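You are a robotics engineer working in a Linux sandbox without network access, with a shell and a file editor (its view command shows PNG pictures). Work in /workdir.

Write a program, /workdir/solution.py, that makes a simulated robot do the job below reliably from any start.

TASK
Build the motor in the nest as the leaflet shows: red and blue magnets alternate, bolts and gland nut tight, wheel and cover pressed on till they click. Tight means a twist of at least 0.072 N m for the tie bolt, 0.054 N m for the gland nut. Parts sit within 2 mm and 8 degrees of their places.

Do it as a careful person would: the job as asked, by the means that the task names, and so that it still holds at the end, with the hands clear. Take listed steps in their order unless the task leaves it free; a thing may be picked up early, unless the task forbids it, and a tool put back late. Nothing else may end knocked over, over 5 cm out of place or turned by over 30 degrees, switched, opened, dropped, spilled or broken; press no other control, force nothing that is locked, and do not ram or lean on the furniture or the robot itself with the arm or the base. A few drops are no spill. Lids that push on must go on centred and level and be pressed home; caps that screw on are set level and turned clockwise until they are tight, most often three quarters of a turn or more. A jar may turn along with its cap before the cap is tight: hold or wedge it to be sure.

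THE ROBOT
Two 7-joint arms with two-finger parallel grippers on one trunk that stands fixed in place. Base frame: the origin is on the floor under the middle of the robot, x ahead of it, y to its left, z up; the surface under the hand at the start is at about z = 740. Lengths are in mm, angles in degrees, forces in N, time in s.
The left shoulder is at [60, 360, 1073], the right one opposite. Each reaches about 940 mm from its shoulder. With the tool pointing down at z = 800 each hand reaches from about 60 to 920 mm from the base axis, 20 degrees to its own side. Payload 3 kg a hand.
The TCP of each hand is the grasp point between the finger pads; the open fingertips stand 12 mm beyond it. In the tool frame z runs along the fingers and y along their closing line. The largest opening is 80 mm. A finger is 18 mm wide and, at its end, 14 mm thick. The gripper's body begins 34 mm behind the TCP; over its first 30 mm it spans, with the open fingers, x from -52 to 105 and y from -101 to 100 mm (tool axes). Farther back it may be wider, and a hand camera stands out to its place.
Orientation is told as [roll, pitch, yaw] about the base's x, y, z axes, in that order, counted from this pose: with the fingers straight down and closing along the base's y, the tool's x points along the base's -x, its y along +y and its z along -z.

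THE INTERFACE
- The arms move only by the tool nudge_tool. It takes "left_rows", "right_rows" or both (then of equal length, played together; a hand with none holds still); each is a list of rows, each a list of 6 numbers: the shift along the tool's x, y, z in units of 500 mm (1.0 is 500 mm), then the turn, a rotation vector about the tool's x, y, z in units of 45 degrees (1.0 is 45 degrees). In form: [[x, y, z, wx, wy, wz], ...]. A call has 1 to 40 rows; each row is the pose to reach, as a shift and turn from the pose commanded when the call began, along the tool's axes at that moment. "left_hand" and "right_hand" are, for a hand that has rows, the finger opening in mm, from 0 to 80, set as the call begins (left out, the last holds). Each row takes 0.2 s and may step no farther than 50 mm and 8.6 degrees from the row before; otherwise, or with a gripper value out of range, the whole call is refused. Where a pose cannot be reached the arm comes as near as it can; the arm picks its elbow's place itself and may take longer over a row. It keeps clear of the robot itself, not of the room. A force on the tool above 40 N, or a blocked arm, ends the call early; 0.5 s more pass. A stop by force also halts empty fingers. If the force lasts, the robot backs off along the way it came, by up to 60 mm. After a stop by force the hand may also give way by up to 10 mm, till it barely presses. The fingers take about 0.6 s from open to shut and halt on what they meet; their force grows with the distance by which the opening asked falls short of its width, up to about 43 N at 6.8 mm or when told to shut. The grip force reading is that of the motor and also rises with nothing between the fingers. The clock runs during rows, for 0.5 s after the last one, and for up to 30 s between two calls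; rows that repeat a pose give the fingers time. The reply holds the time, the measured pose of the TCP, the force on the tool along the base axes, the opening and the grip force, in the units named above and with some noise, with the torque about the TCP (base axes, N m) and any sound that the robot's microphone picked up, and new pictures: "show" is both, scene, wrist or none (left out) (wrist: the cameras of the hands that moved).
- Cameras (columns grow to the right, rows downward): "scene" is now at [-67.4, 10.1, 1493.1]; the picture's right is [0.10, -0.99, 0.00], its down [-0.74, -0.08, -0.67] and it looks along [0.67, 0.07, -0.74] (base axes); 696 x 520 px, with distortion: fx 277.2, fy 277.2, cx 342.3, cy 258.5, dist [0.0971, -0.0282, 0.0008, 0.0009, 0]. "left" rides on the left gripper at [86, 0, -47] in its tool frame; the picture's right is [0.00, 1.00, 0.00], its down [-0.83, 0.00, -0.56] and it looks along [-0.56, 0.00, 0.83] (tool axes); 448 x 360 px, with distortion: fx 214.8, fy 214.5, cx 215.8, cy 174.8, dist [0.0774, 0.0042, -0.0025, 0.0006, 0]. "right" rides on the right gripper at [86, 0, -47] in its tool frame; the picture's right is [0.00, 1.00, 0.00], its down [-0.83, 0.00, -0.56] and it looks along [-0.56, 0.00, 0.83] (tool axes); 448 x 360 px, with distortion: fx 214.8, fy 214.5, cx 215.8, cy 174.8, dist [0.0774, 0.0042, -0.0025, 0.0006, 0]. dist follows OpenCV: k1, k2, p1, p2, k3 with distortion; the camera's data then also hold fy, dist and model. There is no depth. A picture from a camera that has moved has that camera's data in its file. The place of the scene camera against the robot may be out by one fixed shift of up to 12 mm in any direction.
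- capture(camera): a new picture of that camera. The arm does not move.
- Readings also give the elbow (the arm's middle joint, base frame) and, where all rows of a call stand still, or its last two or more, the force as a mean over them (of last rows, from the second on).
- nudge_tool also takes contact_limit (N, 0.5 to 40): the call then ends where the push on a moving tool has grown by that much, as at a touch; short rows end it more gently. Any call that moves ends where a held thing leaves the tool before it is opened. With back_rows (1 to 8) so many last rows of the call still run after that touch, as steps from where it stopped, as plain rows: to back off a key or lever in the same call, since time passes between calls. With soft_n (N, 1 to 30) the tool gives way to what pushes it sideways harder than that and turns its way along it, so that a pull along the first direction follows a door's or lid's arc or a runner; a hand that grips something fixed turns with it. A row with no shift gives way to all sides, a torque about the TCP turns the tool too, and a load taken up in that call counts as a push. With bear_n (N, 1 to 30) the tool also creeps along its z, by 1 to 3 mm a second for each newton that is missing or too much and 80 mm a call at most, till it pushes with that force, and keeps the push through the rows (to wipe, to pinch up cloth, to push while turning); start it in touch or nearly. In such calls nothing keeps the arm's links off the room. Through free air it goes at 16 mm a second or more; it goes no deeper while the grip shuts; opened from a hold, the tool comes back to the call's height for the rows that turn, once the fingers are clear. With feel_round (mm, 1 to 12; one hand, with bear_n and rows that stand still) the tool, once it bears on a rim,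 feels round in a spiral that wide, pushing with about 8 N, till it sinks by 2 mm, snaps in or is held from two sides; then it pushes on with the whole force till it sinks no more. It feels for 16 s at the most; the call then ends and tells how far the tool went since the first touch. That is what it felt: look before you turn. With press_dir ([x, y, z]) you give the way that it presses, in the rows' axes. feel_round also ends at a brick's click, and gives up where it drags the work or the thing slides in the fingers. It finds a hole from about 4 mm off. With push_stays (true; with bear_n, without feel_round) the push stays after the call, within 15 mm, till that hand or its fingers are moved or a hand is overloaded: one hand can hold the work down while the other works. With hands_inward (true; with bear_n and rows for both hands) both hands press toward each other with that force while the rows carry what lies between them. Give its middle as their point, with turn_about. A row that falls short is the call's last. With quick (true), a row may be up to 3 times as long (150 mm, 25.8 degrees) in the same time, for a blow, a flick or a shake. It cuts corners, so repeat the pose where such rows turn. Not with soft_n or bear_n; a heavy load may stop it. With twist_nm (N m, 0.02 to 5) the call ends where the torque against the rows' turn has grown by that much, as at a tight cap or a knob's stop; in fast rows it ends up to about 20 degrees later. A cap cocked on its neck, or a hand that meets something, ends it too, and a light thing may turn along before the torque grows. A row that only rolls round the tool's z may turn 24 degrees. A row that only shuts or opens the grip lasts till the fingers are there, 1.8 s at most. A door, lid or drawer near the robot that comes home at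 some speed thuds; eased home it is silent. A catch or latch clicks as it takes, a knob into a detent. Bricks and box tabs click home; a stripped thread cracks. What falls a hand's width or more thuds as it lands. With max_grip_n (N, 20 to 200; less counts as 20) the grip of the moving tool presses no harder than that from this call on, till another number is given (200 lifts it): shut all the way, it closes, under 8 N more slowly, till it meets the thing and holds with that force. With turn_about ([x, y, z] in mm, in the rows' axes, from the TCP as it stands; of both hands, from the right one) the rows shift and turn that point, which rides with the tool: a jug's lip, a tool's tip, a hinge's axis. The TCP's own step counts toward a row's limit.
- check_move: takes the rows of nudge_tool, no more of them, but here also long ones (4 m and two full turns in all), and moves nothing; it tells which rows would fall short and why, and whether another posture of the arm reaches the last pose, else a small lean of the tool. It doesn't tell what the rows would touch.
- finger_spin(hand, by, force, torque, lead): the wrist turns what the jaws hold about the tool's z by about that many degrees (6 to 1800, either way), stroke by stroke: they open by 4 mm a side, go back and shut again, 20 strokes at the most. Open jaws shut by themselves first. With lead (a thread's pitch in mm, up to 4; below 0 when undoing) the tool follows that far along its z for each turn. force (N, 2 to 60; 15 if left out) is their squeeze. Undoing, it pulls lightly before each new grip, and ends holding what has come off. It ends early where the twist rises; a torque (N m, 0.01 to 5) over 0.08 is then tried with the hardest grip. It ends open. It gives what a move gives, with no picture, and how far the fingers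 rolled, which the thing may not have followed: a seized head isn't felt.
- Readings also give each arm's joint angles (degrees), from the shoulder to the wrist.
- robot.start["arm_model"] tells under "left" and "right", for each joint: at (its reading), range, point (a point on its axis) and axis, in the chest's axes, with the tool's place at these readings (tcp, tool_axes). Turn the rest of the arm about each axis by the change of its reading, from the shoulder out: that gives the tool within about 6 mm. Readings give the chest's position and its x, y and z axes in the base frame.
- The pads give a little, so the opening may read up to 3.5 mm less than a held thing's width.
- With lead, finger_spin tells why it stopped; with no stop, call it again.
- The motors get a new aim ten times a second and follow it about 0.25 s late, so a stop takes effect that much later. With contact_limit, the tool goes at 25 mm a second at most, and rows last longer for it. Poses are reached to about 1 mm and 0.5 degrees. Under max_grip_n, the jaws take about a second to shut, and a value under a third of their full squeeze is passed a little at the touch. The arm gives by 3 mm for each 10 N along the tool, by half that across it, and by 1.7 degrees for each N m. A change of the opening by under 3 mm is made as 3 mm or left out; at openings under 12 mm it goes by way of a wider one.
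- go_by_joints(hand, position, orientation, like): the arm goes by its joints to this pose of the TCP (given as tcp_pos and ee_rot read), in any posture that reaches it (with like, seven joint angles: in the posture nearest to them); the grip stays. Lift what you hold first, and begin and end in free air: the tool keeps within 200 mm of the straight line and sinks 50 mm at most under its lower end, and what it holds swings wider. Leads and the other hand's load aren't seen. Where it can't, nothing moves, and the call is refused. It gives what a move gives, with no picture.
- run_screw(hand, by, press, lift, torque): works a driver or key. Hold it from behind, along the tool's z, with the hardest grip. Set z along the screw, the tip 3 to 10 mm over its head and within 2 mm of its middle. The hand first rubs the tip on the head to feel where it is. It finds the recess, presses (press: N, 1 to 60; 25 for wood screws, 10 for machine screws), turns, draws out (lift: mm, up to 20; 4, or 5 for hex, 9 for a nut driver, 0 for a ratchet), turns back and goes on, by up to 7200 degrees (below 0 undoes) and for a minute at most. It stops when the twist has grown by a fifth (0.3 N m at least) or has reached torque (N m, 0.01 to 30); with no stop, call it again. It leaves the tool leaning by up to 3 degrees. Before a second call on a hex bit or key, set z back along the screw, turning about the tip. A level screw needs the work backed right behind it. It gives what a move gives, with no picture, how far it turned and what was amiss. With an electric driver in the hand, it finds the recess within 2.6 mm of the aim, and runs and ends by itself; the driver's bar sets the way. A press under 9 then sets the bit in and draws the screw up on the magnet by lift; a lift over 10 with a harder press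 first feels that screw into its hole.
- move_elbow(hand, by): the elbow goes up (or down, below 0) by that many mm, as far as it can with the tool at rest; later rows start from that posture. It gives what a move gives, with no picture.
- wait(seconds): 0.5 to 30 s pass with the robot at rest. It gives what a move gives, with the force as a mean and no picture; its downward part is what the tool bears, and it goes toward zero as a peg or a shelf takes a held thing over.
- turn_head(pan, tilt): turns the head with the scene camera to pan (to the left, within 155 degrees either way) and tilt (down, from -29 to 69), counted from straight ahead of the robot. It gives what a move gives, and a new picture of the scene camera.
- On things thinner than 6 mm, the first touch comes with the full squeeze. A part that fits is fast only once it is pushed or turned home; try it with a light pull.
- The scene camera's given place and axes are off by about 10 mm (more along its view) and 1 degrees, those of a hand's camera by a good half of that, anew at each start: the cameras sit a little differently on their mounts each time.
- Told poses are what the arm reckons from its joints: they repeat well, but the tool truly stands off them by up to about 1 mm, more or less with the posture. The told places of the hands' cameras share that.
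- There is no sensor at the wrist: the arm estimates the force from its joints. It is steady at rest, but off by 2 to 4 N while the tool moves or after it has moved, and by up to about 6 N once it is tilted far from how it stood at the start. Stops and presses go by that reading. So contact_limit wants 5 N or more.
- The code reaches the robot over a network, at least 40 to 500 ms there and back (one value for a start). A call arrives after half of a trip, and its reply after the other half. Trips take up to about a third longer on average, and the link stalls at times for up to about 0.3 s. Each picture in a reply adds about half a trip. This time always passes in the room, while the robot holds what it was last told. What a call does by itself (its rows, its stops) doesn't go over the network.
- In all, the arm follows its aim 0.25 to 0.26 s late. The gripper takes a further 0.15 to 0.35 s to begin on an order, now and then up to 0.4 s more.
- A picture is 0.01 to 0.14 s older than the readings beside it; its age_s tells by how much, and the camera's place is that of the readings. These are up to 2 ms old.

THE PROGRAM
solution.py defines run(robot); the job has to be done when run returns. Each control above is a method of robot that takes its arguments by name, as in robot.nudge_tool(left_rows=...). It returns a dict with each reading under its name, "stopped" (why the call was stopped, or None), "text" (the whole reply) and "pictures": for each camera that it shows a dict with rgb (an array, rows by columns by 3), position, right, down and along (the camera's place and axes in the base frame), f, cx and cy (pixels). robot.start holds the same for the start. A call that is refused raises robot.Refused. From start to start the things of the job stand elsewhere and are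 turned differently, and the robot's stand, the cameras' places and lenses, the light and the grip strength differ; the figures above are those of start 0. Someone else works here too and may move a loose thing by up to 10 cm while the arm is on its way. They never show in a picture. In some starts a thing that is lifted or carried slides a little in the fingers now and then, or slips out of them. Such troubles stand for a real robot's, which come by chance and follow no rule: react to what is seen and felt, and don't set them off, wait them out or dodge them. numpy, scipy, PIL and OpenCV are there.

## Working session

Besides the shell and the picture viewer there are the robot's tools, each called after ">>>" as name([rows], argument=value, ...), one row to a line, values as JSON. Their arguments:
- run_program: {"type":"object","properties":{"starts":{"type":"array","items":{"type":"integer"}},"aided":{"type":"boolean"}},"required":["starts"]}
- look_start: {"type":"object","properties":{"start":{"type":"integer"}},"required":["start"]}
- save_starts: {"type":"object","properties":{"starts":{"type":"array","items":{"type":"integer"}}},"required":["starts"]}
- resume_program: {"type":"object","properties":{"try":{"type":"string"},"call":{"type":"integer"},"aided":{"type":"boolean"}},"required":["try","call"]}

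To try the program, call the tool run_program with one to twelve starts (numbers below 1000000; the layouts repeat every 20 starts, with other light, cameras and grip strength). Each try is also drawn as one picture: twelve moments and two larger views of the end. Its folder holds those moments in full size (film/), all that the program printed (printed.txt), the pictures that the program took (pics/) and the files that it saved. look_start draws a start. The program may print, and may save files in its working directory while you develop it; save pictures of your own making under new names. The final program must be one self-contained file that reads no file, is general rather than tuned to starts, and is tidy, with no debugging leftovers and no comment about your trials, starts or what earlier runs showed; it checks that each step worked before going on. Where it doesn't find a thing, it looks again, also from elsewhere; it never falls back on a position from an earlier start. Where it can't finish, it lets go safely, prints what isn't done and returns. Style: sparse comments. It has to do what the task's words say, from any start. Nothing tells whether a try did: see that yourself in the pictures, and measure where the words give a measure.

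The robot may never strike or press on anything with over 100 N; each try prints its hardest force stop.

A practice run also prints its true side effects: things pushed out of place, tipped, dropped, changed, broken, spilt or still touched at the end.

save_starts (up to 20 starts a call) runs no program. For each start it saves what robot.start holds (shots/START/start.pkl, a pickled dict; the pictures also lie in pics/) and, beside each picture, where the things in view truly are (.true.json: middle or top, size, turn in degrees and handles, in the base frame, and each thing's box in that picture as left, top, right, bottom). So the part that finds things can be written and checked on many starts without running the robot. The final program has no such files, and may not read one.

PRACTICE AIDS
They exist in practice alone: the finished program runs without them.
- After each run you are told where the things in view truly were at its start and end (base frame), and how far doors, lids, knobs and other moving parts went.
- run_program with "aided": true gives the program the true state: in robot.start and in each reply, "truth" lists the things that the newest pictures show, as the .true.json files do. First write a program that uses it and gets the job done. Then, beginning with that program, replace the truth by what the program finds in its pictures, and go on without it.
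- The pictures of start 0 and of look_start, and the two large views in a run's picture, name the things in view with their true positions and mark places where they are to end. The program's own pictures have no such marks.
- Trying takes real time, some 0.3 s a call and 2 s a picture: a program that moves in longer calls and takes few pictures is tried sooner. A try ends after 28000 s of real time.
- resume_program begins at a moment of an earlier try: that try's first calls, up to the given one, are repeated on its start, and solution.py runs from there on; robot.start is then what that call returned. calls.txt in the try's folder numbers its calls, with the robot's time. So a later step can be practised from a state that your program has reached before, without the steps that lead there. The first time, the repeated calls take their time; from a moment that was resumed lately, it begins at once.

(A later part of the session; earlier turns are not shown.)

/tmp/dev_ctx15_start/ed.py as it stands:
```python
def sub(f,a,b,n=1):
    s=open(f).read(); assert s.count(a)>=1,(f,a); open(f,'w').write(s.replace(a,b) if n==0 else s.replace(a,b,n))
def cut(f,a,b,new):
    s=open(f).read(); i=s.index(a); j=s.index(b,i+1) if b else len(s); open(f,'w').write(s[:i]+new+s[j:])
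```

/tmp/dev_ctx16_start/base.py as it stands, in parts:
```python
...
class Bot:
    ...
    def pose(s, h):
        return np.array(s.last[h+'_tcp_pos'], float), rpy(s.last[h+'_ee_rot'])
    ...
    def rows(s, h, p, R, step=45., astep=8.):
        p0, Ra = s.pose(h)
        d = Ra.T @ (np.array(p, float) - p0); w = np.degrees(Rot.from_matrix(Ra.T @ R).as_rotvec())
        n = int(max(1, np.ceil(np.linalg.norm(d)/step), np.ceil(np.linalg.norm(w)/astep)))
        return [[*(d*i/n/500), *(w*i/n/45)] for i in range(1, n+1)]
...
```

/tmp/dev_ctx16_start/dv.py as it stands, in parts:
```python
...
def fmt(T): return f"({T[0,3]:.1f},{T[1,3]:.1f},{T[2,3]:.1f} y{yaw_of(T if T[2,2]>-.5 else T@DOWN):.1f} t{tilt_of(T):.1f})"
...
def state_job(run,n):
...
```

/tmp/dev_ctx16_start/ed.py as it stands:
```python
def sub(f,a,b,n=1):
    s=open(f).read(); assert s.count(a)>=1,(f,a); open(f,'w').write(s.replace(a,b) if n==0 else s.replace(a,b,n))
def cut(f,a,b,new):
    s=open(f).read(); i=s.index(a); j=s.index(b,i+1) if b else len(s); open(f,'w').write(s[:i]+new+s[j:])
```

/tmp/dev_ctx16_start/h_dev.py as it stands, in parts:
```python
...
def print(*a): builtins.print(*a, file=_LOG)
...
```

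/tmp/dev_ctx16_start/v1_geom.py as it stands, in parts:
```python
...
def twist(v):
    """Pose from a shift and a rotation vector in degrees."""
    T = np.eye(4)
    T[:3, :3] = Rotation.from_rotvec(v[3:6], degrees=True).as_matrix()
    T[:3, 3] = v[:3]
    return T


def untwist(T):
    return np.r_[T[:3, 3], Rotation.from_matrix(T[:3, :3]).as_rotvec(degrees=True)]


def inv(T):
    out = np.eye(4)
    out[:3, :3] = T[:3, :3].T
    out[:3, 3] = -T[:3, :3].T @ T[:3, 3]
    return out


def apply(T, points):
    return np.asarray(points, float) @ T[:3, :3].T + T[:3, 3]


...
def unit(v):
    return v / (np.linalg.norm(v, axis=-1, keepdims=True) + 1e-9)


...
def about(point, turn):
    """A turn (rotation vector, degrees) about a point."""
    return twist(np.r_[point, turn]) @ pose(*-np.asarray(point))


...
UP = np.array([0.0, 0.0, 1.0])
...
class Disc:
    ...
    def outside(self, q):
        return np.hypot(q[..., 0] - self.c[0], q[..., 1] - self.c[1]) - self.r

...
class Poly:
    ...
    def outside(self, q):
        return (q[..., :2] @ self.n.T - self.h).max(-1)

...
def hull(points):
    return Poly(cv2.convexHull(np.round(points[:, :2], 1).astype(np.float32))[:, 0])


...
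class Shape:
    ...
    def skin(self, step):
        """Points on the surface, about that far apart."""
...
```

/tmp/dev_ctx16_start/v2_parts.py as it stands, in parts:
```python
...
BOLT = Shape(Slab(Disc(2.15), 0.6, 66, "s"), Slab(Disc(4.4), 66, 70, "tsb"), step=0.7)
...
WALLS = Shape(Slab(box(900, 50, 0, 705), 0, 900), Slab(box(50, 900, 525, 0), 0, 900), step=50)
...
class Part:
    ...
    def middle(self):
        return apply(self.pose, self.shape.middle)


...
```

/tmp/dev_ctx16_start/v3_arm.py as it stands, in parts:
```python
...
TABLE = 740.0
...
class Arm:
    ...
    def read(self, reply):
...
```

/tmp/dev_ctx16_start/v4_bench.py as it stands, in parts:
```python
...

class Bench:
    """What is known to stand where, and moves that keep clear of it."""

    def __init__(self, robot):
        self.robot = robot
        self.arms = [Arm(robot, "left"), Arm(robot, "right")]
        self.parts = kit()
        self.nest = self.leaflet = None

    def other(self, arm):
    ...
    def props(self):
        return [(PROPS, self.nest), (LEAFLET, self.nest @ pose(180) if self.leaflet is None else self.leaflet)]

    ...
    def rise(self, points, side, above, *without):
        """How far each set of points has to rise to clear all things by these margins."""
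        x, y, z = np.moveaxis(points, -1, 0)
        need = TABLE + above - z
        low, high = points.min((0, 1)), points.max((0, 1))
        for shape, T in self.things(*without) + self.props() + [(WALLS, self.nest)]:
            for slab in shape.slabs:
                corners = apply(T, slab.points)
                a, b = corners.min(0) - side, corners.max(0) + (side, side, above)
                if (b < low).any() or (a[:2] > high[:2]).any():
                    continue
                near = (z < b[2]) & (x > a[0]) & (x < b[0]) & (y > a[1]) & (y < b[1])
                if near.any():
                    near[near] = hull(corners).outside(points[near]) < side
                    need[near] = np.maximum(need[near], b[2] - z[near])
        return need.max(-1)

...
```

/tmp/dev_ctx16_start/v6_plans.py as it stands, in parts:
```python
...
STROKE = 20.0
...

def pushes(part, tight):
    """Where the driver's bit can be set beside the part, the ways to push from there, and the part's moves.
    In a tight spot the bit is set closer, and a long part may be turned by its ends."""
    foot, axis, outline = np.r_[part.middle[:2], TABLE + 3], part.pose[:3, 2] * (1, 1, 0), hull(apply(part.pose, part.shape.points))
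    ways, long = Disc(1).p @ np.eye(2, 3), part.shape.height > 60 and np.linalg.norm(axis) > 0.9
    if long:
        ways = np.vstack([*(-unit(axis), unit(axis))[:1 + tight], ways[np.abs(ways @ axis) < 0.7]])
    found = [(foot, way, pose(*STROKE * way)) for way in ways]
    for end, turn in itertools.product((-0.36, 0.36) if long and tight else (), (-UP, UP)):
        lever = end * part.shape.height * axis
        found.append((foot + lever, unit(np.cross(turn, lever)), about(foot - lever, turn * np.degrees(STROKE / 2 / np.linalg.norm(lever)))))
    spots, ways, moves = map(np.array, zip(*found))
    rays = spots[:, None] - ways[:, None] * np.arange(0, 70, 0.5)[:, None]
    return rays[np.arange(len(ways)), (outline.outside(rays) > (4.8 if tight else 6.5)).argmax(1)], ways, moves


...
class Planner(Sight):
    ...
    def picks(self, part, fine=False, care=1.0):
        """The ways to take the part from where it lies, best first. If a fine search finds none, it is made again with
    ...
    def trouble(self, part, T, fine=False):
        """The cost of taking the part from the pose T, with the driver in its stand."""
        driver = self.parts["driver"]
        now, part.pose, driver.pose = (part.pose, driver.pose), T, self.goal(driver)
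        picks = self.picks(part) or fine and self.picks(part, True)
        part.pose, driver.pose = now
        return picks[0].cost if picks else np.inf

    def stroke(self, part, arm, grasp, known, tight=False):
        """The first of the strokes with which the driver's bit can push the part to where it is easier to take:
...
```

```bash
cd /workdir/runs; awk '/== fit bolt 2/,/## state.*FAILED/' 044_start421/log.txt | grep -v "in hand" | cut -c1-170 | head -120
```

```text
== fit bolt 2 t=934
   confirm v298 True 0.61 [ 0.83  0.13 -0.04  0.1  -0.09  0.  ] (105.9,-126.8,4.0 y0.0 t0.1) TRUE[106, -126, 39] z4..74 y-90 t0
   confirm v299 True 0.63 [-0.46  0.48 -0.06  0.08  0.01  0.  ] (104.4,-127.3,3.9 y0.0 t0.2) TRUE[106, -126, 39] z4..74 y-90 t0
   confirm v299 True 0.59 [ 0.93  0.28 -0.43  0.15 -0.13  0.  ] (105.9,-126.4,3.5 y0.0 t0.3) TRUE[106, -126, 39] z4..74 y-90 t0
   gripped right (0.0,0.0,56.0 y30.0 t180.0) lean 1 cost 8 gap 3.0 j [25. 67. -0. 52.  1. 60. -5.]
   [304 ] heard: thud
DROPPED bolt 2 row 8 of 20 at (54.4,-66.4,140.5 y-29.8 t0.4)
   confirm v308 True 0.58 [ 0.96 -0.2   0.95  0.23  0.02  0.01] (20.2,-88.9,1.1 y0.0 t0.2) TRUE[21, -88, 16] z0..33 y152 t0
   recognise v310 18 0.15 (49.6,-62.6,-2.4 y-149.9 t17.7) 
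   recognise v330 373 0.66 (57.5,-307.6,5.2 y-99.7 t89.1) TRUE[53, -342, 3] z-4..11 y-12 t88
   FOUND bolt 2 (57.5,-307.6,2.1 y-98.0 t87.9) TRUE[53, -342, 3] z-4..11 y-12 t88
   STROKE bolt 2 (57.5,-307.6,2.1 y-98.0 t87.9) (0, array([-0.17, -0.99,  0.  ])) 502 True
   STROKE bolt 2 (57.5,-307.6,2.1 y-98.0 t87.9) (0, array([-0.17, -0.99,  0.  ])) 502 False
   confirm v334 True 0.8 [ 0.82  0.42  0.01  0.35 -0.34 -2.61] (100.5,-306.2,5.0 y0.2 t0.5) TRUE[100, -307, 159] z92..226 y-90 t0
   confirm v335 True 0.75 [-0.04 -0.25 -0.11 -0.21 -0.27  0.02] (101.0,-306.8,5.0 y0.2 t0.6) TRUE[100, -307, 159] z92..226 y-90 t0
   confirm v335 True 0.75 [ 0.03  0.03 -0.37 -0.04 -0.02  0.08] (100.5,-306.2,4.7 y0.3 t0.5) TRUE[100, -307, 159] z92..226 y-90 t0
   gripped right (0.1,0.0,199.5 y-0.0 t180.0) lean 1 cost 3 gap 41.8 j [ 8. 38.  6. 82. -4. 60. 14.]
   confirm v339 True 0.66 [-0.49  0.1  -0.01 -0.03  0.   -0.12] (58.1,-307.6,2.1 y-98.1 t87.9) TRUE[53, -342, 3] z-4..11 y-12 t88
   STROKE bolt 2 (58.1,-307.6,2.1 y-98.1 t87.9) (0, array([-0.95, -0.31,  0.  ])) 518 True
   STROKE bolt 2 (58.1,-307.6,2.1 y-98.1 t87.9) (0, array([-0.95, -0.31,  0.  ])) 518 False
   confirm v344 True 0.54 [ 0.63  0.65  0.    0.   -0.   -0.18] (46.6,-304.7,2.1 y-104.7 t87.9) TRUE[37, -338, 3] z-4..11 y163 t88
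   STROKE bolt 2 (46.6,-304.7,2.1 y-104.7 t87.9) (0, array([-0.95,  0.31,  0.  ])) 577 False
   confirm v349 True 0.51 [ 0.24  0.3  -0.    0.01 -0.01 -0.35] (38.4,-300.7,2.1 y-117.9 t87.9) TRUE[21, -331, 3] z-4..11 y149 t88
   STROKE bolt 2 (38.4,-300.7,2.1 y-117.9 t87.9) (0, array([-1.,  0.,  0.])) 606 False
   confirm v354 True 0.77 [ 0.31 -0.29 -0.01  0.05 -0.04 -1.82] (30.5,-295.8,2.1 y-126.1 t88.0) TRUE[10, -324, 3] z-4..10 y-37 t88
   STROKE bolt 2 (30.5,-295.8,2.1 y-126.1 t88.0) (0, array([ 0.31, -0.95,  0.  ])) 620 False
   confirm v359 True 0.7 [-0.06 -0.8  -0.02  0.05 -0.03  1.29] (37.1,-300.1,2.1 y-118.4 t88.0) TRUE[20, -331, 3] z-4..10 y149 t88
   STROKE bolt 2 (37.1,-300.1,2.1 y-118.4 t88.0) (0, array([ 0.31, -0.95,  0.  ])) 705 False
   confirm v364 True 0.68 [ 0.06 -0.33 -0.01  0.05 -0.02  0.67] (44.1,-304.3,2.2 y-111.3 t88.1) TRUE[31, -337, 3] z-4..11 y-25 t88
   STROKE bolt 2 (44.1,-304.3,2.2 y-111.3 t88.1) (0, array([-0.95, -0.31,  0.  ])) 705 False
   confirm v369 True 0.67 [-0.89 -0.94 -0.02  0.05 -0.03 -1.58] (36.3,-300.4,2.2 y-119.3 t88.1) TRUE[19, -331, 3] z-3..9 y149 t88
   STROKE bolt 2 (36.3,-300.4,2.2 y-119.3 t88.1) (0, array([ 0.31, -0.95,  0.  ])) 708 False
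   confirm v374 True 0.71 [-0.25 -1.06 -0.02  0.06 -0.03  0.77] (43.0,-303.7,2.2 y-112.1 t88.2) TRUE[29, -336, 3] z-4..10 y-24 t88
   STROKE bolt 2 (43.0,-303.7,2.2 y-112.1 t88.2) (0, array([-0.95,  0.31,  0.  ])) 714 False
   confirm v379 True 0.66 [-0.25 -0.27 -0.01  0.05 -0.03  3.01] (31.7,-298.2,2.2 y-121.9 t88.2) TRUE[13, -327, 3] z-4..10 y-42 t88
   STROKE bolt 2 (31.7,-298.2,2.2 y-121.9 t88.2) (0, array([ 0.31, -0.95,  0.  ])) 738 False
   [381 ] row 23 (right): touch
   confirm v384 True 0.72 [-0.13 -0.27 -0.02  0.04 -0.02  0.05] (39.8,-302.9,2.2 y-115.5 t88.3) TRUE[24, -334, 3] z-4..10 y-19 t88
   STROKE bolt 2 (39.8,-302.9,2.2 y-115.5 t88.3) (0, array([-1.,  0.,  0.])) 743 False
   confirm v389 True 0.74 [-0.57 -0.66 -0.02  0.06 -0.05 -2.07] (29.6,-297.3,2.3 y-123.9 t88.4) TRUE[9, -326, 3] z-4..10 y-36 t88
   STROKE bolt 2 (29.6,-297.3,2.3 y-123.9 t88.4) (0, array([ 0.31, -0.95,  0.  ])) 743 False
   confirm v394 True 0.73 [-0.34  0.   -0.02  0.04 -0.02  1.14] (36.2,-301.9,2.3 y-116.4 t88.4) TRUE[20, -333, 3] z-4..11 y150 t88
   STROKE bolt 2 (36.2,-301.9,2.3 y-116.4 t88.4) (0, array([-1.,  0.,  0.])) 747 False
   confirm v399 True 0.51 [-0.28  0.33 -0.01  0.02 -0.01  0.77] (27.6,-296.7,2.3 y-128.4 t88.4) TRUE[6, -324, 3] z-4..11 y-35 t88
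   STROKE bolt 2 (27.6,-296.7,2.3 y-128.4 t88.4) (0, array([ 0.31, -0.95,  0.  ])) 762 False
   [401 ] row 23 (right): touch
   confirm v404 True 0.7 [-0.51 -0.94 -0.02  0.07 -0.04 -1.77] (34.1,-301.0,2.3 y-117.4 t88.5) TRUE[17, -332, 3] z-3..9 y151 t88
   STROKE bolt 2 (34.1,-301.0,2.3 y-117.4 t88.5) (0, array([-1.,  0.,  0.])) 773 False
   confirm v409 True 0.73 [-0.29 -0.77 -0.02  0.06 -0.04  3.82] (25.6,-295.8,2.3 y-126.4 t88.6) TRUE[4, -323, 3] z-4..10 y-30 t88
   STROKE bolt 2 (25.6,-295.8,2.3 y-126.4 t88.6) (0, array([ 0.31, -0.95,  0.  ])) 773 False
   confirm v414 True 0.73 [ 0.15  0.44 -0.01  0.06 -0.03  1.56] (32.2,-300.7,2.4 y-118.4 t88.7) TRUE[15, -331, 3] z-4..11 y151 t88
   STROKE bolt 2 (32.2,-300.7,2.4 y-118.4 t88.7) (0, array([-1.,  0.,  0.])) 785 False
   confirm v419 True 0.7 [-0.06 -0.28 -0.01  0.05 -0.04  2.79] (23.3,-294.6,2.4 y-128.4 t88.7) TRUE[1, -321, 3] z-4..11 y138 t88
   STROKE bolt 2 (23.3,-294.6,2.4 y-128.4 t88.7) (0, array([ 0.31, -0.95,  0.  ])) 785 False
   confirm v424 True 0.73 [ 0.09 -1.21 -0.01  0.07 -0.04  0.91] (30.6,-299.8,2.4 y-121.1 t88.8) TRUE[12, -329, 3] z-4..10 y-41 t88
   STROKE bolt 2 (30.6,-299.8,2.4 y-121.1 t88.8) (0, array([ 0.31, -0.95,  0.  ])) 785 False
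   confirm v429 True 0.72 [ 0.1  -0.74 -0.01  0.01 -0.01 -0.53] (37.2,-304.1,2.4 y-115.3 t88.8) TRUE[22, -336, 3] z-4..10 y145 t88
   STROKE bolt 2 (37.2,-304.1,2.4 y-115.3 t88.8) (0, array([-1.,  0.,  0.])) 785 False
   confirm v434 True 0.74 [ 0.23 -0.16 -0.01  0.03 -0.02 -2.28] (26.0,-298.0,2.4 y-123.9 t88.9) TRUE[6, -327, 3] z-4..10 y-35 t88
   STROKE bolt 2 (26.0,-298.0,2.4 y-123.9 t88.9) (0, array([ 0.31, -0.95,  0.  ])) 785 False
   confirm v439 True 0.75 [-0.61 -1.   -0.02  0.06 -0.03  0.73] (33.2,-302.7,2.5 y-116.8 t88.9) TRUE[17, -334, 3] z-4..10 y151 t88
   STROKE bolt 2 (33.2,-302.7,2.5 y-116.8 t88.9) (0, array([-1.,  0.,  0.])) 786 False
   confirm v444 True 0.76 [-0.45 -0.21 -0.02  0.07 -0.06 -1.61] (24.7,-297.6,2.5 y-124.8 t89.0) TRUE[4, -326, 3] z-4..11 y-35 t88
   STROKE bolt 2 (24.7,-297.6,2.5 y-124.8 t89.0) (0, array([ 0.31, -0.95,  0.  ])) 786 False
   confirm v449 True 0.75 [-0.52 -0.33 -0.01  0.05 -0.03  0.85] (32.1,-302.9,2.5 y-117.6 t89.1) TRUE[15, -333, 3] z-4..10 y151 t88
   STROKE bolt 2 (32.1,-302.9,2.5 y-117.6 t89.1) (0, array([-1.,  0.,  0.])) 787 False
   confirm v454 True 0.73 [ 0.31  0.58 -0.01  0.04 -0.03 -1.47] (22.7,-297.0,2.5 y-125.4 t89.1) TRUE[2, -325, 3] z-4..10 y-30 t88
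   STROKE bolt 2 (22.7,-297.0,2.5 y-125.4 t89.1) (0, array([ 0.31, -0.95,  0.  ])) 787 False
   lowered to -0.4 (99.3,-306.8,4.6 y-0.4 t0.2) force [-0.3 -0.3 -1.7]
   sunk [-0.3 -0.4 -0.4]
   confirm v463 True 0.78 [ 0.96 -0.08 -0.08 -0.31 -0.42 -0.21] (100.8,-306.7,5.0 y-0.2 t0.5) TRUE[100, -306, 159] z92..226 y-90 t1
no hand can get at the bolt 2
   confirm v467 True 0.72 [-0.13 -0.14  0.47 -0.01  0.04  0.  ] (59.1,-244.5,0.5 y0.1 t0.0) TRUE[60, -244, 5] z0..10 y53 t0
   recognise v469 280 0.69 (30.8,-304.1,2.3 y-122.5 t88.2) TRUE[12, -333, 3] z-4..10 y155 t88
   FOUND bolt 2 (30.8,-304.1,2.3 y-122.5 t88.2) TRUE[12, -333, 3] z-4..10 y155 t88
   STROKE bolt 2 (30.8,-304.1,2.3 y-122.5 t88.2) (0, array([ 0.31, -0.95,  0.  ])) 124 False
   confirm v472 True 0.77 [ 0.08  0.26  0.03  0.28  0.09 -0.23] (100.7,-305.9,5.0 y-0.4 t0.3) TRUE[100, -306, 159] z92..226 y-90 t1
   confirm v473 True 0.75 [ 0.04 -0.62 -0.01 -0.28 -0.14  0.26] (101.0,-307.1,5.0 y-0.2 t0.6) TRUE[100, -306, 159] z92..226 y-90 t1
   confirm v473 True 0.73 [-0.12 -0.33 -0.02 -0.13  0.05  0.51] (100.5,-306.4,5.0 y0.1 t0.3) TRUE[100, -306, 159] z92..226 y-90 t1
   gripped right (0.2,0.0,198.9 y-0.0 t179.9) lean 1 cost 3 gap 41.8 j [ 9. 38.  4. 81. -3. 60. 14.]
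   confirm v477 True 0.68 [-0.03  0.68 -0.02  0.06 -0.04 -0.17] (30.9,-303.5,2.3 y-122.6 t88.2) TRUE[12, -333, 3] z-4..10 y155 t88
   STROKE bolt 2 (30.9,-303.5,2.3 y-122.6 t88.2) (0, array([ 0.31, -0.95,  0.  ])) 125 False
   confirm v482 True 0.67 [-0.38 -0.12 -0.01  0.04 -0.02  0.52] (38.6,-308.6,2.3 y-115.7 t88.3) TRUE[24, -340, 3] z-4..11 y-24 t88
   STROKE bolt 2 (38.6,-308.6,2.3 y-115.7 t88.3) (0, array([-0.95,  0.31,  0.  ])) 242 False
   confirm v487 True 0.75 [ 0.99  0.47 -0.02  0.06 -0.05  0.2 ] (27.2,-301.4,2.3 y-128.3 t88.4) TRUE[5, -329, 3] z-4..11 y-36 t88
   STROKE bolt 2 (27.2,-301.4,2.3 y-128.3 t88.4) (0, array([ 0.31, -0.95,  0.  ])) 324 False
   confirm v492 True 0.72 [ 0.37  0.4  -0.01  0.03 -0.02  2.24] (33.8,-306.5,2.4 y-119.7 t88.4) TRUE[17, -337, 3] z-4..10 y150 t88
   STROKE bolt 2 (33.8,-306.5,2.4 y-119.7 t88.4) (0, array([-0.95,  0.31,  0.  ])) 348 False
   confirm v497 True 0.68 [ 0.27  0.11 -0.01  0.02 -0.01  2.12] (23.4,-299.3,2.4 y-130.3 t88.4) TRUE[1, -326, 3] z-4..10 y132 t88
   STROKE bolt 2 (23.4,-299.3,2.4 y-130.3 t88.4) (0, array([ 0.31, -0.95,  0.  ])) 355 False
   confirm v502 True 0.74 [ 0.49 -0.16 -0.02  0.05 -0.03  1.14] (29.7,-304.9,2.4 y-122.8 t88.5) TRUE[11, -334, 3] z-4..10 y155 t88
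   STROKE bolt 2 (29.7,-304.9,2.4 y-122.8 t88.5) (0, array([ 0.31, -0.95,  0.  ])) 355 False
   confirm v507 True 0.62 [-0.14 -0.05 -0.02  0.03 -0.02 -1.06] (38.5,-306.0,2.4 y-117.5 t88.5) TRUE[21, -341, 3] z-3..10 y140 t88
   STROKE bolt 2 (38.5,-306.0,2.4 y-117.5 t88.5) (0, array([-0.95,  0.31,  0.  ])) 359 False
   confirm v512 True 0.69 [ 0.39 -0.24 -0.02  0.05 -0.03  2.29] (25.8,-303.0,2.4 y-128.0 t88.6) TRUE[5, -330, 3] z-4..11 y-35 t88
   STROKE bolt 2 (25.8,-303.0,2.4 y-128.0 t88.6) (0, array([ 0.31, -0.95,  0.  ])) 361 False
   confirm v517 True 0.7 [-0.7  -0.71 -0.01 -0.01  0.01  1.13] (33.0,-307.7,2.4 y-120.4 t88.5) TRUE[16, -338, 3] z-4..10 y150 t88
   STROKE bolt 2 (33.0,-307.7,2.4 y-120.4 t88.5) (1, array([-0.95,  0.31,  0.  ])) 372 False
   confirm v522 True 0.71 [ 0.41 -0.12 -0.02  0.05 -0.04 -2.21] (22.8,-301.0,2.4 y-129.1 t88.6) TRUE[1, -328, 3] z-4..10 y133 t88
   STROKE bolt 2 (22.8,-301.0,2.4 y-129.1 t88.6) (1, array([ 0.31, -0.95,  0.  ])) 372 False
   confirm v527 True 0.74 [-0.14 -1.39 -0.02  0.06 -0.03  2.17] (31.1,-307.3,2.4 y-120.5 t88.7) TRUE[14, -338, 3] z-4..11 y151 t88
   STROKE bolt 2 (31.1,-307.3,2.4 y-120.5 t88.7) (1, array([ 0.31, -0.95,  0.  ])) 374 False
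   confirm v532 True 0.68 [-0.65 -1.13 -0.02  0.05 -0.02  0.53] (38.5,-311.3,2.4 y-113.6 t88.7) TRUE[25, -344, 3] z-4..10 y-23 t88
   STROKE bolt 2 (38.5,-311.3,2.4 y-113.6 t88.7) (1, array([-0.95, -0.31,  0.  ])) 379 False
TIME LIMIT
== withdraw  t=1836
== put_back driver t=1836
   lowered to -0.3 (100.6,-306.7,4.7 y-0.1 t0.1) force [2.8 0.6 0.3]
   sunk [ 0.3 -0.6 -0.3]
   confirm v540 True 0.77 [ 0.42  0.23  0.   -0.1  -0.14  1.39] (100.7,-306.8,5.0 y-0.2 t0.2) TRUE[101, -306, 159] z92..226 y-90 t0
## state 540 t=1850 ok
## state 542 t=1856 ok
== fit bolt 3 t=1856
   confirm v543 True 0.62 [ 0.49  0.01 -0.05 -0.1   0.13  0.  ] (105.4,-163.1,4.0 y0.0 t0.2) TRUE[106, -162, 39] z4..74 y-90 t0
   confirm v544 True 0.65 [-0.12 -0.44 -0.07  0.13  0.02 -0.01] (104.3,-163.4,3.9 y-0.0 t0.2) TRUE[106, -162, 39] z4..74 y-90 t0
   confirm v544 True 0.6 [-0.18  0.09 -0.12  0.04  0.26 -0.01] (105.1,-162.9,3.8 y-0.0 t0.4) TRUE[106, -162, 39] z4..74 y-90 t0
   gripped right (-0.3,-0.2,55.1 y30.0 t179.7) lean 1 cost 3 gap 3.0 j [24. 63. -2. 59.  2. 58. -8.]
   lowered to -0.4 (-23.6,-24.5,67.4 y16.0 t0.2) force [2.5 0.  2. ]
   sunk [ 0.  -0.2 20.2]
   inspect v553 True 0.7 [ 0.02 -0.79 -0.21 -0.48 -0.35  0.03] | rival 0.63 (-23.4,-25.6,51.1 y15.9 t0.9) TRUE[-23, -23, 82] z47..117 y-72 t0 | base (0.3,-0.1,97.5 y90.9 
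```

```bash
cd /workdir/runs; cat > /tmp/s1.py <<'E'
import re,glob,numpy as np,collections
cnt=collections.Counter(); rows=[]
for f in sorted(glob.glob('/workdir/runs/0[34]*/log.txt')):
    last=None
    for l in open(f):
        m=re.match(r'\s+STROKE (.*?) \(([-\d.]+),([-\d.]+),([-\d.]+) y([-\d.]+) t([-\d.]+)\) (None|\((\d+), array\(\[(.*?)\]\)\))',l)
        if l.startswith('==') or 'gripped' in l or 'FOUND' in l: last=None
        if 'row 1 (' in l and last: last['touch1']=True
        if not m: continue
        name=m[1]; cur=dict(p=np.array([float(m[2]),float(m[3])]),yaw=float(m[5]),t=float(m[6]),way=None if m[7]=='None' else np.array([float(x) for x in m[9].split(',')])[:2],name=name,f=f.split('/')[3])
        if last and last['name']==name and last['way'] is not None and np.linalg.norm(last['p']-cur['p'])>0.05: rows.append((last,cur))
        last=cur
for a,b in rows: cnt[a['name'].split()[0]]+=1
print(cnt)
for kind,h in (('bolt',35),('rotor',57)):
  out=[]
  for a,b in rows:
    if not a['name'].startswith(kind) or abs(a['t']-90)>10 or a.get('touch1'): continue
    d=lambda s:np.array([np.cos(np.radians(s['yaw'])),np.sin(np.radians(s['yaw']))])
    ax=d(a); n=np.array([-ax[1],ax[0]]); mv=b['p']+h*d(b)-a['p']-h*ax; s=np.sign(a['way']@n)
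    out.append((a['way']@ax,abs(a['way']@n),mv@ax,s*mv@n,s*((b['yaw']-a['yaw']+180)%360-180)))
  if not out: continue
  out=np.array(out); print(kind,len(out))
  for lo,hi in ((-1.1,-.9),(-.9,-.45),(-.45,-.15),(-.15,.15),(.15,.45),(.45,.9),(.9,1.1)):
    k=out[(out[:,0]>lo)&(out[:,0]<=hi)]
    if len(k): print(lo,hi,len(k),'along,across,turn med',np.median(k[:,2:],0).round(1),'sd',k[:,2:].std(0).round(1))
E
python3 /tmp/s1.py; grep -n "STROKE" /workdir/dev/spy.py /workdir/dev/*.py | grep -v "^/workdir/dev/v" | cut -c1-300
```

```text
Counter({'bolt': 164, 'wheel': 66, 'magnet': 62, 'gland': 53, 'cover': 28, 'flange': 28, 'washer': 3})
bolt 160
-1.1 -0.9 21 along,across,turn med [-20.3   0.5  -0.3] sd [6.7 2.  2.6]
-0.9 -0.45 15 along,across,turn med [-1.6 14.4  6.3] sd [2.3 2.7 2.9]
-0.45 -0.15 13 along,across,turn med [-1.9 17.5  9.5] sd [2.6 3.7 4.5]
-0.15 0.15 18 along,across,turn med [-1.7 17.3 10.7] sd [0.8 1.9 6.1]
0.15 0.45 22 along,across,turn med [-1.5 16.9  9.9] sd [0.9 1.3 1.4]
0.45 0.9 69 along,across,turn med [-0.5 13.6  7.3] sd [1.6 2.1 2. ]
0.9 1.1 2 along,across,turn med [21.1  0.2  0.8] sd [0.3 0.3 0.1]
/workdir/dev/h_log.py:23:def _(job, r, part, arm, grasp, known, tight=False): print('   STROKE', part.name, rel(job, part.pose), r and (round(lean(r[0])), r[1]), len(known), tight)
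/workdir/dev/tally.py:11:            out.append(f"{h.split(' t=')[0].replace('fit ','')}[{'D'*ev[0]}{'S'*ev[1]}{'T' if 'TURNING' in c else ''}{'r' if 'STROKE' in c else ''}{'h' if 'HANDED' in c else ''}] {res} {float(m[-1][0])-t0 if m else 0:.0f}s")grep: /workdir/dev/spy.py: No such file or directory
```

```bash
cd /workdir/dev; sed -n 68,90p dv.py; python3 - <<'E'
exec(open('ed.py').read())
s=open('v6_plans.py').read()
a=s.index('def pushes(part, tight):'); b=s.index('    spots, ways, moves = map(np.array, zip(*found))')
s=s[:a]+'''def pushes(part, tight):
    """Where the driver's bit can be set beside the part, the ways to push from there, and the part's moves.
    In a tight spot the bit is set closer. A long part slides lengthwise or rolls, a bolt round a point beyond its tip."""
    foot, axis, outline = np.r_[part.middle[:2], TABLE + 3], part.pose[:3, 2] * (1, 1, 0), hull(apply(part.pose, part.shape.points))
    long, apex = part.shape.height > 60 and np.linalg.norm(axis) > 0.9, 98 if part.shape is BOLT else 1e4
    found = [(foot, way, pose(*STROKE * way)) for way in ((-unit(axis), unit(axis)) if long else Disc(1).p @ np.eye(2, 3))]
    for end, turn in itertools.product((-22, 0, 22) if long else (), (-UP, UP)):
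        roll = about(foot - apex * axis, turn * np.degrees((STROKE - 2.7) / (apex + end)))
        found.append((foot + end * axis, unit(np.cross(turn, axis)), roll))
'''+s[b:]
open('v6_plans.py','w').write(s)
E
cat > /tmp/k1.py <<'E'
exec(open('/workdir/dev/dv.py').read())
import sys,re
part_i,NPARTS,tag=int(sys.argv[1]),int(sys.argv[2]),sys.argv[3]
if tag=='old': exec(open('/tmp/dev_ctx16_start/v6_plans.py').read().split('class Plan:')[0].split('def pushes')[1].join(['def pushes','']))
states=[]
for f in sorted(glob.glob('/workdir/runs/04[14]_*/log.txt')):
    t=open(f).read(); m=re.search(r'## state (\d+) t=\d+ ok\n== fit bolt 2',t)
    if m: states.append((f.split('/')[3],int(m[1])))
def true_move(p,tip,way,rng):
    ax=unit(p.pose[:3,2]*(1,1,0)); m=p.middle; n=np.cross(UP,ax); c=way@ax
    if abs(c)>0.9: return pose(*(way*rng.normal(20.5,1.5)))@about(m,UP*rng.normal(0,1.5))@p.pose
    along=(tip-m)@ax+ (0 if abs(c)<.1 else 16*c)
    d=np.sign(way@n)*(17.3*abs(way@n)+rng.normal(0,1.8))
    return about(m,UP*rng.normal(0,1))@about(m-98*ax,UP*np.degrees(d/(98+along)))@p.pose
N=int(sys.argv[4])
for k in range(part_i,N,NPARTS):
    rng=np.random.default_rng(k); run,n=states[k%len(states)]; job=state_job(run,n); p=job.parts['bolt 2']; p.lost=False
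    drv=job.parts['driver']
    for _ in range(300):
        xy=rng.normal((60,-90),(70,110)); p.pose=job.nest@pose(*xy,3.2,rng.uniform(0,360))@pose(pitch=88)@pose(z=-35)
        if job.rise(apply(p.pose,BOLT.skin(4))[None]+2*UP,1,0,p)[0]<=0 and job.trouble(p,p.pose,True)>60: break
    start=fmt(inv(job.nest)@p.pose); t0=time.process_time(); known={}
    plans=job.picks(drv); arm,grasp=plans[0].arm,plans[0].grasp; home=drv.pose; drv.pose=None; strokes=0
    for _ in range(24):
        s=job.stroke(p,arm,grasp,known)
        if s is None: break
        new=true_move(p,(s[0]@inv(grasp))[:3,3],s[1],rng); strokes+=1
        for f in (1,.7,.4):
            T=p.pose@twist(untwist(inv(p.pose)@new)*f)
            if job.rise(apply(T,BOLT.skin(4))[None]+2*UP,-1,0,p)[0]<=0: p.pose=T; break
    drv.pose=home; c=job.trouble(p,p.pose,True)
    print(k,run,start,'->',fmt(inv(job.nest)@p.pose),'strokes',strokes,'cost',round(c,1),'OK' if c<90 else 'STUCK',len(known),f'{time.process_time()-t0:.0f}s',flush=True)
E
export OMP_NUM_THREADS=1; timeout 400 python3 /tmp/k1.py 0 1 old 30 > /tmp/k_old.log 2>&1 & timeout 400 python3 /tmp/k1.py 0 1 new 30 > /tmp/k_new.log 2>&1; wait; cat /tmp/k_old.log /tmp/k_new.log | cut -c1-150
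```

```text
def state_job(run,n):
    d=pickle.load(open(f'{rdir(run)}/state_{n}.pkl','rb')); job=Job(Fake(int(run.split('start')[1])%20))
    for k, v in d['parts'].items(): job.parts[k].__dict__.update(v)
    job.__dict__.update(d['job'])
    for a, s in zip(job.arms, d['arms']):
        a.__dict__.update(s)
        if a.part: a.part = job.parts[a.part]
        if isinstance(a.hold, dict): a.hold = next(h for h in (a.part.holds if a.part else [Hold(1,1)]) if not a.part or (h.width,h.short)==(a.hold['width'],a.hold['short']) or h is a.part.holds[-1])
    return job
0 041_start380 (179.8,-260.0,2.0 y115.9 t88.0) -> (256.4,-490.0,2.0 y172.0 t88.0) strokes 16 cost 34.5 OK 1697 123s
1 041_start381 (-1.8,-246.1,2.0 y101.5 t88.0) -> (2.4,-265.5,2.0 y101.8 t88.0) strokes 1 cost 41.5 OK 115 8s
2 041_start383 (67.6,-19.1,2.0 y-80.8 t88.0) -> (72.0,-30.1,2.0 y-82.4 t88.0) strokes 24 cost inf STUCK 1071 169s
3 041_start384 (191.8,-337.9,2.0 y-71.5 t88.0) -> (191.8,-337.9,2.0 y-71.5 t88.0) strokes 0 cost inf STUCK 524 32s
4 041_start386 (-20.2,-104.0,2.0 y-8.6 t88.0) -> (-23.2,-114.4,2.0 y-21.0 t88.0) strokes 1 cost 30.7 OK 51 8s
0 041_start380 (179.8,-260.0,2.0 y115.9 t88.0) -> (179.8,-260.0,2.0 y115.9 t88.0) strokes 0 cost inf STUCK 277 22s
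1 041_start381 (-1.8,-246.1,2.0 y101.5 t88.0) -> (2.4,-265.5,2.0 y101.8 t88.0) strokes 1 cost 41.5 OK 204 15s
2 041_start383 (67.6,-19.1,2.0 y-80.8 t88.0) -> (67.6,-19.1,2.0 y-80.8 t88.0) strokes 0 cost inf STUCK 4 6s
3 041_start384 (191.8,-337.9,2.0 y-71.5 t88.0) -> (191.8,-337.9,2.0 y-71.5 t88.0) strokes 0 cost inf STUCK 475 34s
4 041_start386 (-20.2,-104.0,2.0 y-8.6 t88.0) -> (1.3,-105.7,2.0 y-11.0 t88.0) strokes 1 cost 31.2 OK 77 8s
5 041_start388 (171.0,-94.8,2.0 y84.4 t88.0) -> (156.3,22.0,2.0 y106.7 t88.0) strokes 8 cost 38.9 OK 926 83s
6 041_start389 (157.5,79.8,2.0 y132.9 t88.0) -> (173.7,30.8,2.0 y147.1 t88.0) strokes 5 cost 29.5 OK 190 26s
7 041_start393 (9.9,-239.0,2.0 y15.8 t88.0) -> (-10.1,-244.4,2.0 y15.5 t88.0) strokes 1 cost 33.8 OK 76 7s
8 041_start394 (62.5,-366.5,2.0 y140.8 t88.0) -> (51.5,-391.0,2.0 y169.2 t88.0) strokes 2 cost 24.7 OK 41 6s
9 041_start396 (55.6,-68.2,2.0 y9.6 t88.0) -> (96.8,-60.5,2.0 y6.5 t88.0) strokes 2 cost 25.4 OK 73 8s
10 041_start397 (58.0,-329.9,2.0 y101.7 t88.0) -> (22.3,-302.9,2.0 y124.6 t88.0) strokes 4 cost 33.2 OK 155 18s
```

```bash
cd /workdir/dev; python3 - <<'E'
exec(open('ed.py').read())
sub('v6_plans.py','''    for end, turn in itertools.product((-22, 0, 22) if long else (), (-UP, UP)):
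        roll = about(foot - apex * axis, turn * np.degrees((STROKE - 2.7) / (apex + end)))
        found.append((foot + end * axis, unit(np.cross(turn, axis)), roll))
''','''    for end, turn in itertools.product((0, -20, 20) if long else (), (-UP, UP)):
        roll = about(foot - apex * axis, turn * np.degrees((STROKE - 2.7) / apex))
        found.append((foot + end * axis, unit(np.cross(turn, axis)), roll))
''')
E
cat > /tmp/p1.py <<'E'
exec(open('/workdir/dev/dv.py').read())
import re,cProfile,pstats
f='/workdir/runs/041_start380/log.txt'; n=int(re.search(r'## state (\d+) t=\d+ ok\n== fit bolt 2',open(f).read())[1])
job=state_job('041_start380',n); p=job.parts['bolt 2']; p.pose=job.nest@pose(179.8,-260,2,115.9)@pose(pitch=88); drv=job.parts['driver']
plans=job.picks(drv); arm,grasp=plans[0].arm,plans[0].grasp; drv.pose=None; known={}
pr=cProfile.Profile(); pr.enable(); print(job.stroke(p,arm,grasp,known),len(known)); pr.disable()
pstats.Stats(pr).sort_stats('cumtime').print_stats(18)
E
OMP_NUM_THREADS=1 python3 /tmp/p1.py | cut -c1-140 | grep -v '^$'; grep -n "^def hull" -B2 -A14 v1_geom.py; grep -n "^class Outline" -A32 v1_geom.py; grep -n "^class Slab" -A22 v1_geom.py
```

```text
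None 143
         8266460 function calls (8266457 primitive calls) in 17.185 seconds
   Ordered by: cumulative time
   List reduced from 186 to 18 due to restriction <18>
   ncalls  tottime  percall  cumtime  percall filename:lineno(function)
      2/1    0.032    0.016   17.185   17.185 v6_plans.py:185(stroke)
      144    0.001    0.000   14.697    0.102 v6_plans.py:177(trouble)
  148/146    0.171    0.001   14.696    0.101 v6_plans.py:83(picks)
     3367    3.735    0.001   12.897    0.004 v4_bench.py:38(rise)
  1413733    6.408    0.000    6.408    0.000 {method 'reduce' of 'numpy.ufunc' objects}
   396453    0.131    0.000    3.285    0.000 {method 'max' of 'numpy.ndarray' objects}
   377022    0.130    0.000    2.861    0.000 {method 'min' of 'numpy.ndarray' objects}
        2    0.259    0.130    2.387    1.193 v6_plans.py:8(grasps)
   127628    1.377    0.000    1.918    0.000 v1_geom.py:14(pose)
   376599    1.206    0.000    1.264    0.000 v1_geom.py:40(apply)
   555825    0.189    0.000    0.851    0.000 {method 'any' of 'numpy.ndarray' objects}
     9778    0.030    0.000    0.785    0.000 v1_geom.py:166(hull)
     9858    0.081    0.000    0.659    0.000 v1_geom.py:119(__init__)
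     3921    0.638    0.000    0.641    0.000 v1_geom.py:63(spread)
     9944    0.133    0.000    0.515    0.000 v1_geom.py:127(outside)
164-
165-
166:def hull(points):
167-    return Poly(cv2.convexHull(np.round(points[:, :2], 1).astype(np.float32))[:, 0])
168-
169-
170-class Slab:
171-    """An upright prism. show: its edges worth matching (top, sides, bottom, holes' rims)."""
172-
173-    def __init__(self, outline, z0, z1, show="", holes=()):
174-        self.outline, self.z0, self.z1, self.show = outline, z0, z1, show
175-        self.holes = [h if isinstance(h, tuple) else (h, z0 - 1, z1 + 1) for h in holes]
176-        self.points = np.array([(x, y, z) for z in (z0, z1) for x, y in outline.p])
177-
178-    def distance(self, q):
179-        return np.maximum(self.outline.outside(q), np.maximum(self.z0 - q[..., 2], q[..., 2] - self.z1))
180-
170:class Slab:
171-    """An upright prism. show: its edges worth matching (top, sides, bottom, holes' rims)."""
172-
173-    def __init__(self, outline, z0, z1, show="", holes=()):
174-        self.outline, self.z0, self.z1, self.show = outline, z0, z1, show
175-        self.holes = [h if isinstance(h, tuple) else (h, z0 - 1, z1 + 1) for h in holes]
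176-        self.points = np.array([(x, y, z) for z in (z0, z1) for x, y in outline.p])
177-
178-    def distance(self, q):
179-        return np.maximum(self.outline.outside(q), np.maximum(self.z0 - q[..., 2], q[..., 2] - self.z1))
180-
181-    def hides(self, points, eye, grow):
182-        ray = eye - points + 1e-6
183-        offset, flat = points[:, :2] - self.outline.c, (ray[:, :2] ** 2).sum(1)
184-        middle = -(offset * ray[:, :2]).sum(1) / flat
185-        half = np.sqrt(np.maximum(middle ** 2 - ((offset ** 2).sum(1) - (self.outline.r + grow) ** 2) / flat, 0))
186-        levels = (np.array([self.z0 + 0.1, self.z1 - 0.1]) - points[:, 2:]) / ray[:, 2:]
187-        near = np.maximum(np.maximum(levels.min(1), middle - half), 0.003)
188-        far = np.minimum(np.minimum(levels.max(1), middle + half), 1.0)
189-        hidden = far > near
190-        if hidden.any():
191-            t = near[hidden, None] + (far - near)[hidden, None] * np.linspace(0.01, 0.99, 11)
192-            q = points[hidden, None] + t[..., None] * ray[hidden, None]
```

```bash
cd /workdir/dev; python3 - <<'E'
exec(open('ed.py').read())
sub('v4_bench.py','''class Bench:
''','''@functools.lru_cache(500)
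def placed(shape, *rows):
    """The bounds and the outline from above of each slab of the shape, at the pose with these rows."""
    blocks = [apply(np.array(rows), slab.points) for slab in shape.slabs]
    return [((*block.min(0), *block.max(0)), hull(block)) for block in blocks]


class Bench:
''')
s=open('v4_bench.py').read()
a=s.index('        x, y, z = np.moveaxis(points, -1, 0)\n        need'); b=s.index('        return need.max(-1)')
s=s[:a]+'''        x, y, z = np.moveaxis(points, -1, 0).copy()
        need = TABLE + above - z
        things = self.things(*without) + self.props() + [(WALLS, self.nest)]
        bounds, outlines = zip(*(block for shape, T in things for block in placed(shape, *map(tuple, T.tolist()))))
        bounds = np.add(bounds, (-side, -side, 0, side, side, above))
        within = (bounds[:, 3:] >= (x.min(), y.min(), z.min())).all(1) & (bounds[:, :2] <= (x.max(), y.max())).all(1)
        for i in np.flatnonzero(within):
            x0, y0, _, x1, y1, top = bounds[i]
            near = (z < top) & (x > x0) & (x < x1) & (y > y0) & (y < y1)
            if near.any():
                near[near] = outlines[i].outside(points[near]) < side
                need[near] = np.maximum(need[near], top - z[near])
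'''+s[b:]
open('v4_bench.py','w').write(s)
E
OMP_NUM_THREADS=1 python3 /tmp/p1.py | cut -c1-140 | grep -v '^$'; sed -n 1,70p v1_geom.py; grep -n "def strain" -B22 -A22 v3_arm.py; grep -n "def body" -A8 v3_arm.py
```

```text
None 143
         3516913 function calls (3516910 primitive calls) in 6.563 seconds
   Ordered by: cumulative time
   List reduced from 191 to 18 due to restriction <18>
   ncalls  tottime  percall  cumtime  percall filename:lineno(function)
      2/1    0.027    0.013    6.563    6.563 v6_plans.py:185(stroke)
      144    0.001    0.000    5.763    0.040 v6_plans.py:177(trouble)
  148/146    0.140    0.001    5.761    0.039 v6_plans.py:83(picks)
     3367    1.641    0.000    2.659    0.001 v4_bench.py:45(rise)
        2    0.229    0.115    2.173    1.087 v6_plans.py:8(grasps)
   127628    1.268    0.000    1.760    0.000 v1_geom.py:14(pose)
     3921    0.628    0.000    0.630    0.000 v1_geom.py:63(spread)
   113163    0.573    0.000    0.573    0.000 {method 'reduce' of 'numpy.ufunc' objects}
     9944    0.129    0.000    0.496    0.000 v1_geom.py:127(outside)
    20167    0.008    0.000    0.423    0.000 {method 'max' of 'numpy.ndarray' objects}
     1786    0.048    0.000    0.406    0.000 v3_arm.py:144(strain)
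     2421    0.039    0.000    0.327    0.000 v3_arm.py:136(bend)
      635    0.020    0.000    0.270    0.000 v3_arm.py:152(body)
   373254    0.149    0.000    0.180    0.000 v4_bench.py:50(<genexpr>)
     4326    0.064    0.000    0.157    0.000 v3_arm.py:129(forearm)
"""Builds the brushless motor in its nest, following the leaflet's steps."""
import functools
import itertools

import cv2
import numpy as np
from scipy import ndimage
from scipy.optimize import least_squares, linear_sum_assignment
from scipy.spatial.transform import Rotation


# ---------------------------------------------------------------- poses

def pose(x=0.0, y=0.0, z=0.0, yaw=0.0, roll=0.0, pitch=0.0):
    T = np.eye(4)
    T[:3, :3] = Rotation.from_euler("xyz", [roll, pitch, yaw], degrees=True).as_matrix()
    T[:3, 3] = x, y, z
    return T


def twist(v):
    """Pose from a shift and a rotation vector in degrees."""
    T = np.eye(4)
    T[:3, :3] = Rotation.from_rotvec(v[3:6], degrees=True).as_matrix()
    T[:3, 3] = v[:3]
    return T


def untwist(T):
    return np.r_[T[:3, 3], Rotation.from_matrix(T[:3, :3]).as_rotvec(degrees=True)]


def inv(T):
    out = np.eye(4)
    out[:3, :3] = T[:3, :3].T
    out[:3, 3] = -T[:3, :3].T @ T[:3, 3]
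    return out


def apply(T, points):
    return np.asarray(points, float) @ T[:3, :3].T + T[:3, 3]


def shifted(T, x=0.0, y=0.0, z=0.0):
    out = T.copy()
    out[:3, 3] += x, y, z
    return out


def wrap(angle, period=360.0):
    return (angle + period / 2) % period - period / 2


def unit(v):
    return v / (np.linalg.norm(v, axis=-1, keepdims=True) + 1e-9)


def square_to(v, axis):
    """The way of v, without what lies along the unit axis."""
    return unit(v - (v * axis).sum(-1, keepdims=True) * axis)


def spread(poses, points):
    """The points as each of the poses carries them."""
    poses = np.asarray(poses)
    return points @ poses[:, :3, :3].transpose(0, 2, 1) + poses[:, None, :3, 3]


def about(point, turn):
    """A turn (rotation vector, degrees) about a point."""
122-        axis = T[..., :3, 2]
123-        centre = T[..., :3, 3] - WRIST_BACK * axis
124-        return centre + WRIST_OUT * square_to(self.shoulder - centre, axis)
125-
126-    def stretch(self, T):
127-        return np.linalg.norm(self.wrist(T) - self.shoulder, axis=-1)
128-
129-    def forearm(self, wrist):
130-        """The way from the wrist back along the forearm, with the elbow up."""
131-        d = self.shoulder - wrist
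132-        far = np.linalg.norm(d, axis=-1, keepdims=True)
133-        angle = np.arccos(np.clip((FOREARM ** 2 + far ** 2 - UPPER_ARM ** 2) / (2 * FOREARM * far), -1, 1)) + np.radians(12.1)
134-        return d / far * np.cos(angle) + square_to(UP, d / far) * np.sin(angle)
135-
136-    def bend(self, T):
137-        """The sixth joint's angle for this pose with the elbow up, about: it can go down to -33."""
138-        wrist, axis = self.wrist(T), T[..., :3, 2]
139-        out = unit((wrist - self.shoulder) * (1, 1, 0))
140-        hand, arm = (np.arctan2((way * out).sum(-1), way[..., 2]) for way in (axis, -self.forearm(wrist)))
141-        aside = np.abs((axis * np.cross(UP, out)).sum(-1))
142-        return np.where(aside > 0.7, 90 * aside, wrap(np.degrees(hand - arm)))
143-
144:    def strain(self, T):
145-        """How awkward the pose is for this arm; endless where it is out of reach."""
146-        stretch, swing, across = self.stretch(T), np.abs(self.swing(T) + 45), -self.sign * T[..., 1, 3]
147-        cost = (0.4 * np.maximum(0, stretch - 690) + 0.004 * stretch + 0.015 * np.abs(self.swing(T))
148-                + 0.1 * np.maximum(0, swing - 128) + 0.02 * np.maximum(0, across))
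149-        free = (across < 110 + 0.6 * np.maximum(0, T[..., 0, 3] - 430)) & (self.bend(T) > -28)
150-        return np.where((stretch > 195) & (stretch < STRETCH) & (swing < 152) & free, cost, np.inf)
151-
152-    def body(self, poses):
153-        """Points on the hand, the wrist and the forearm."""
154-        poses = np.asarray(poses)
155-        axis, wrist = poses[:, :3, 2], self.wrist(poses)
156-        centre = poses[:, :3, 3] - WRIST_BACK * axis
157-        bent = (self.bend(poses) > 20)[:, None]
158-        for _ in range(2):
159-            wrist = np.where(bent, centre + WRIST_OUT * square_to(self.forearm(wrist), axis), wrist)
160-        inward = self.sign * unit(np.cross(wrist - centre, axis))
161-        back = square_to(self.forearm(wrist), inward)
162-        frame = np.stack([back, inward, self.sign * np.cross(back, inward)], 1)
163-        return np.concatenate([spread(poses, HAND_SKIN), wrist[:, None] + WRIST_SKIN @ frame], 1)
164-
165-    def drawn_in(self, T, spare=4.0, least=0.0):
166-        """The pose, moved level toward the shoulder as far as the reach demands, or out to the least stretch."""
152:    def body(self, poses):
153-        """Points on the hand, the wrist and the forearm."""
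154-        poses = np.asarray(poses)
155-        axis, wrist = poses[:, :3, 2], self.wrist(poses)
156-        centre = poses[:, :3, 3] - WRIST_BACK * axis
157-        bent = (self.bend(poses) > 20)[:, None]
158-        for _ in range(2):
159-            wrist = np.where(bent, centre + WRIST_OUT * square_to(self.forearm(wrist), axis), wrist)
160-        inward = self.sign * unit(np.cross(wrist - centre, axis))
```

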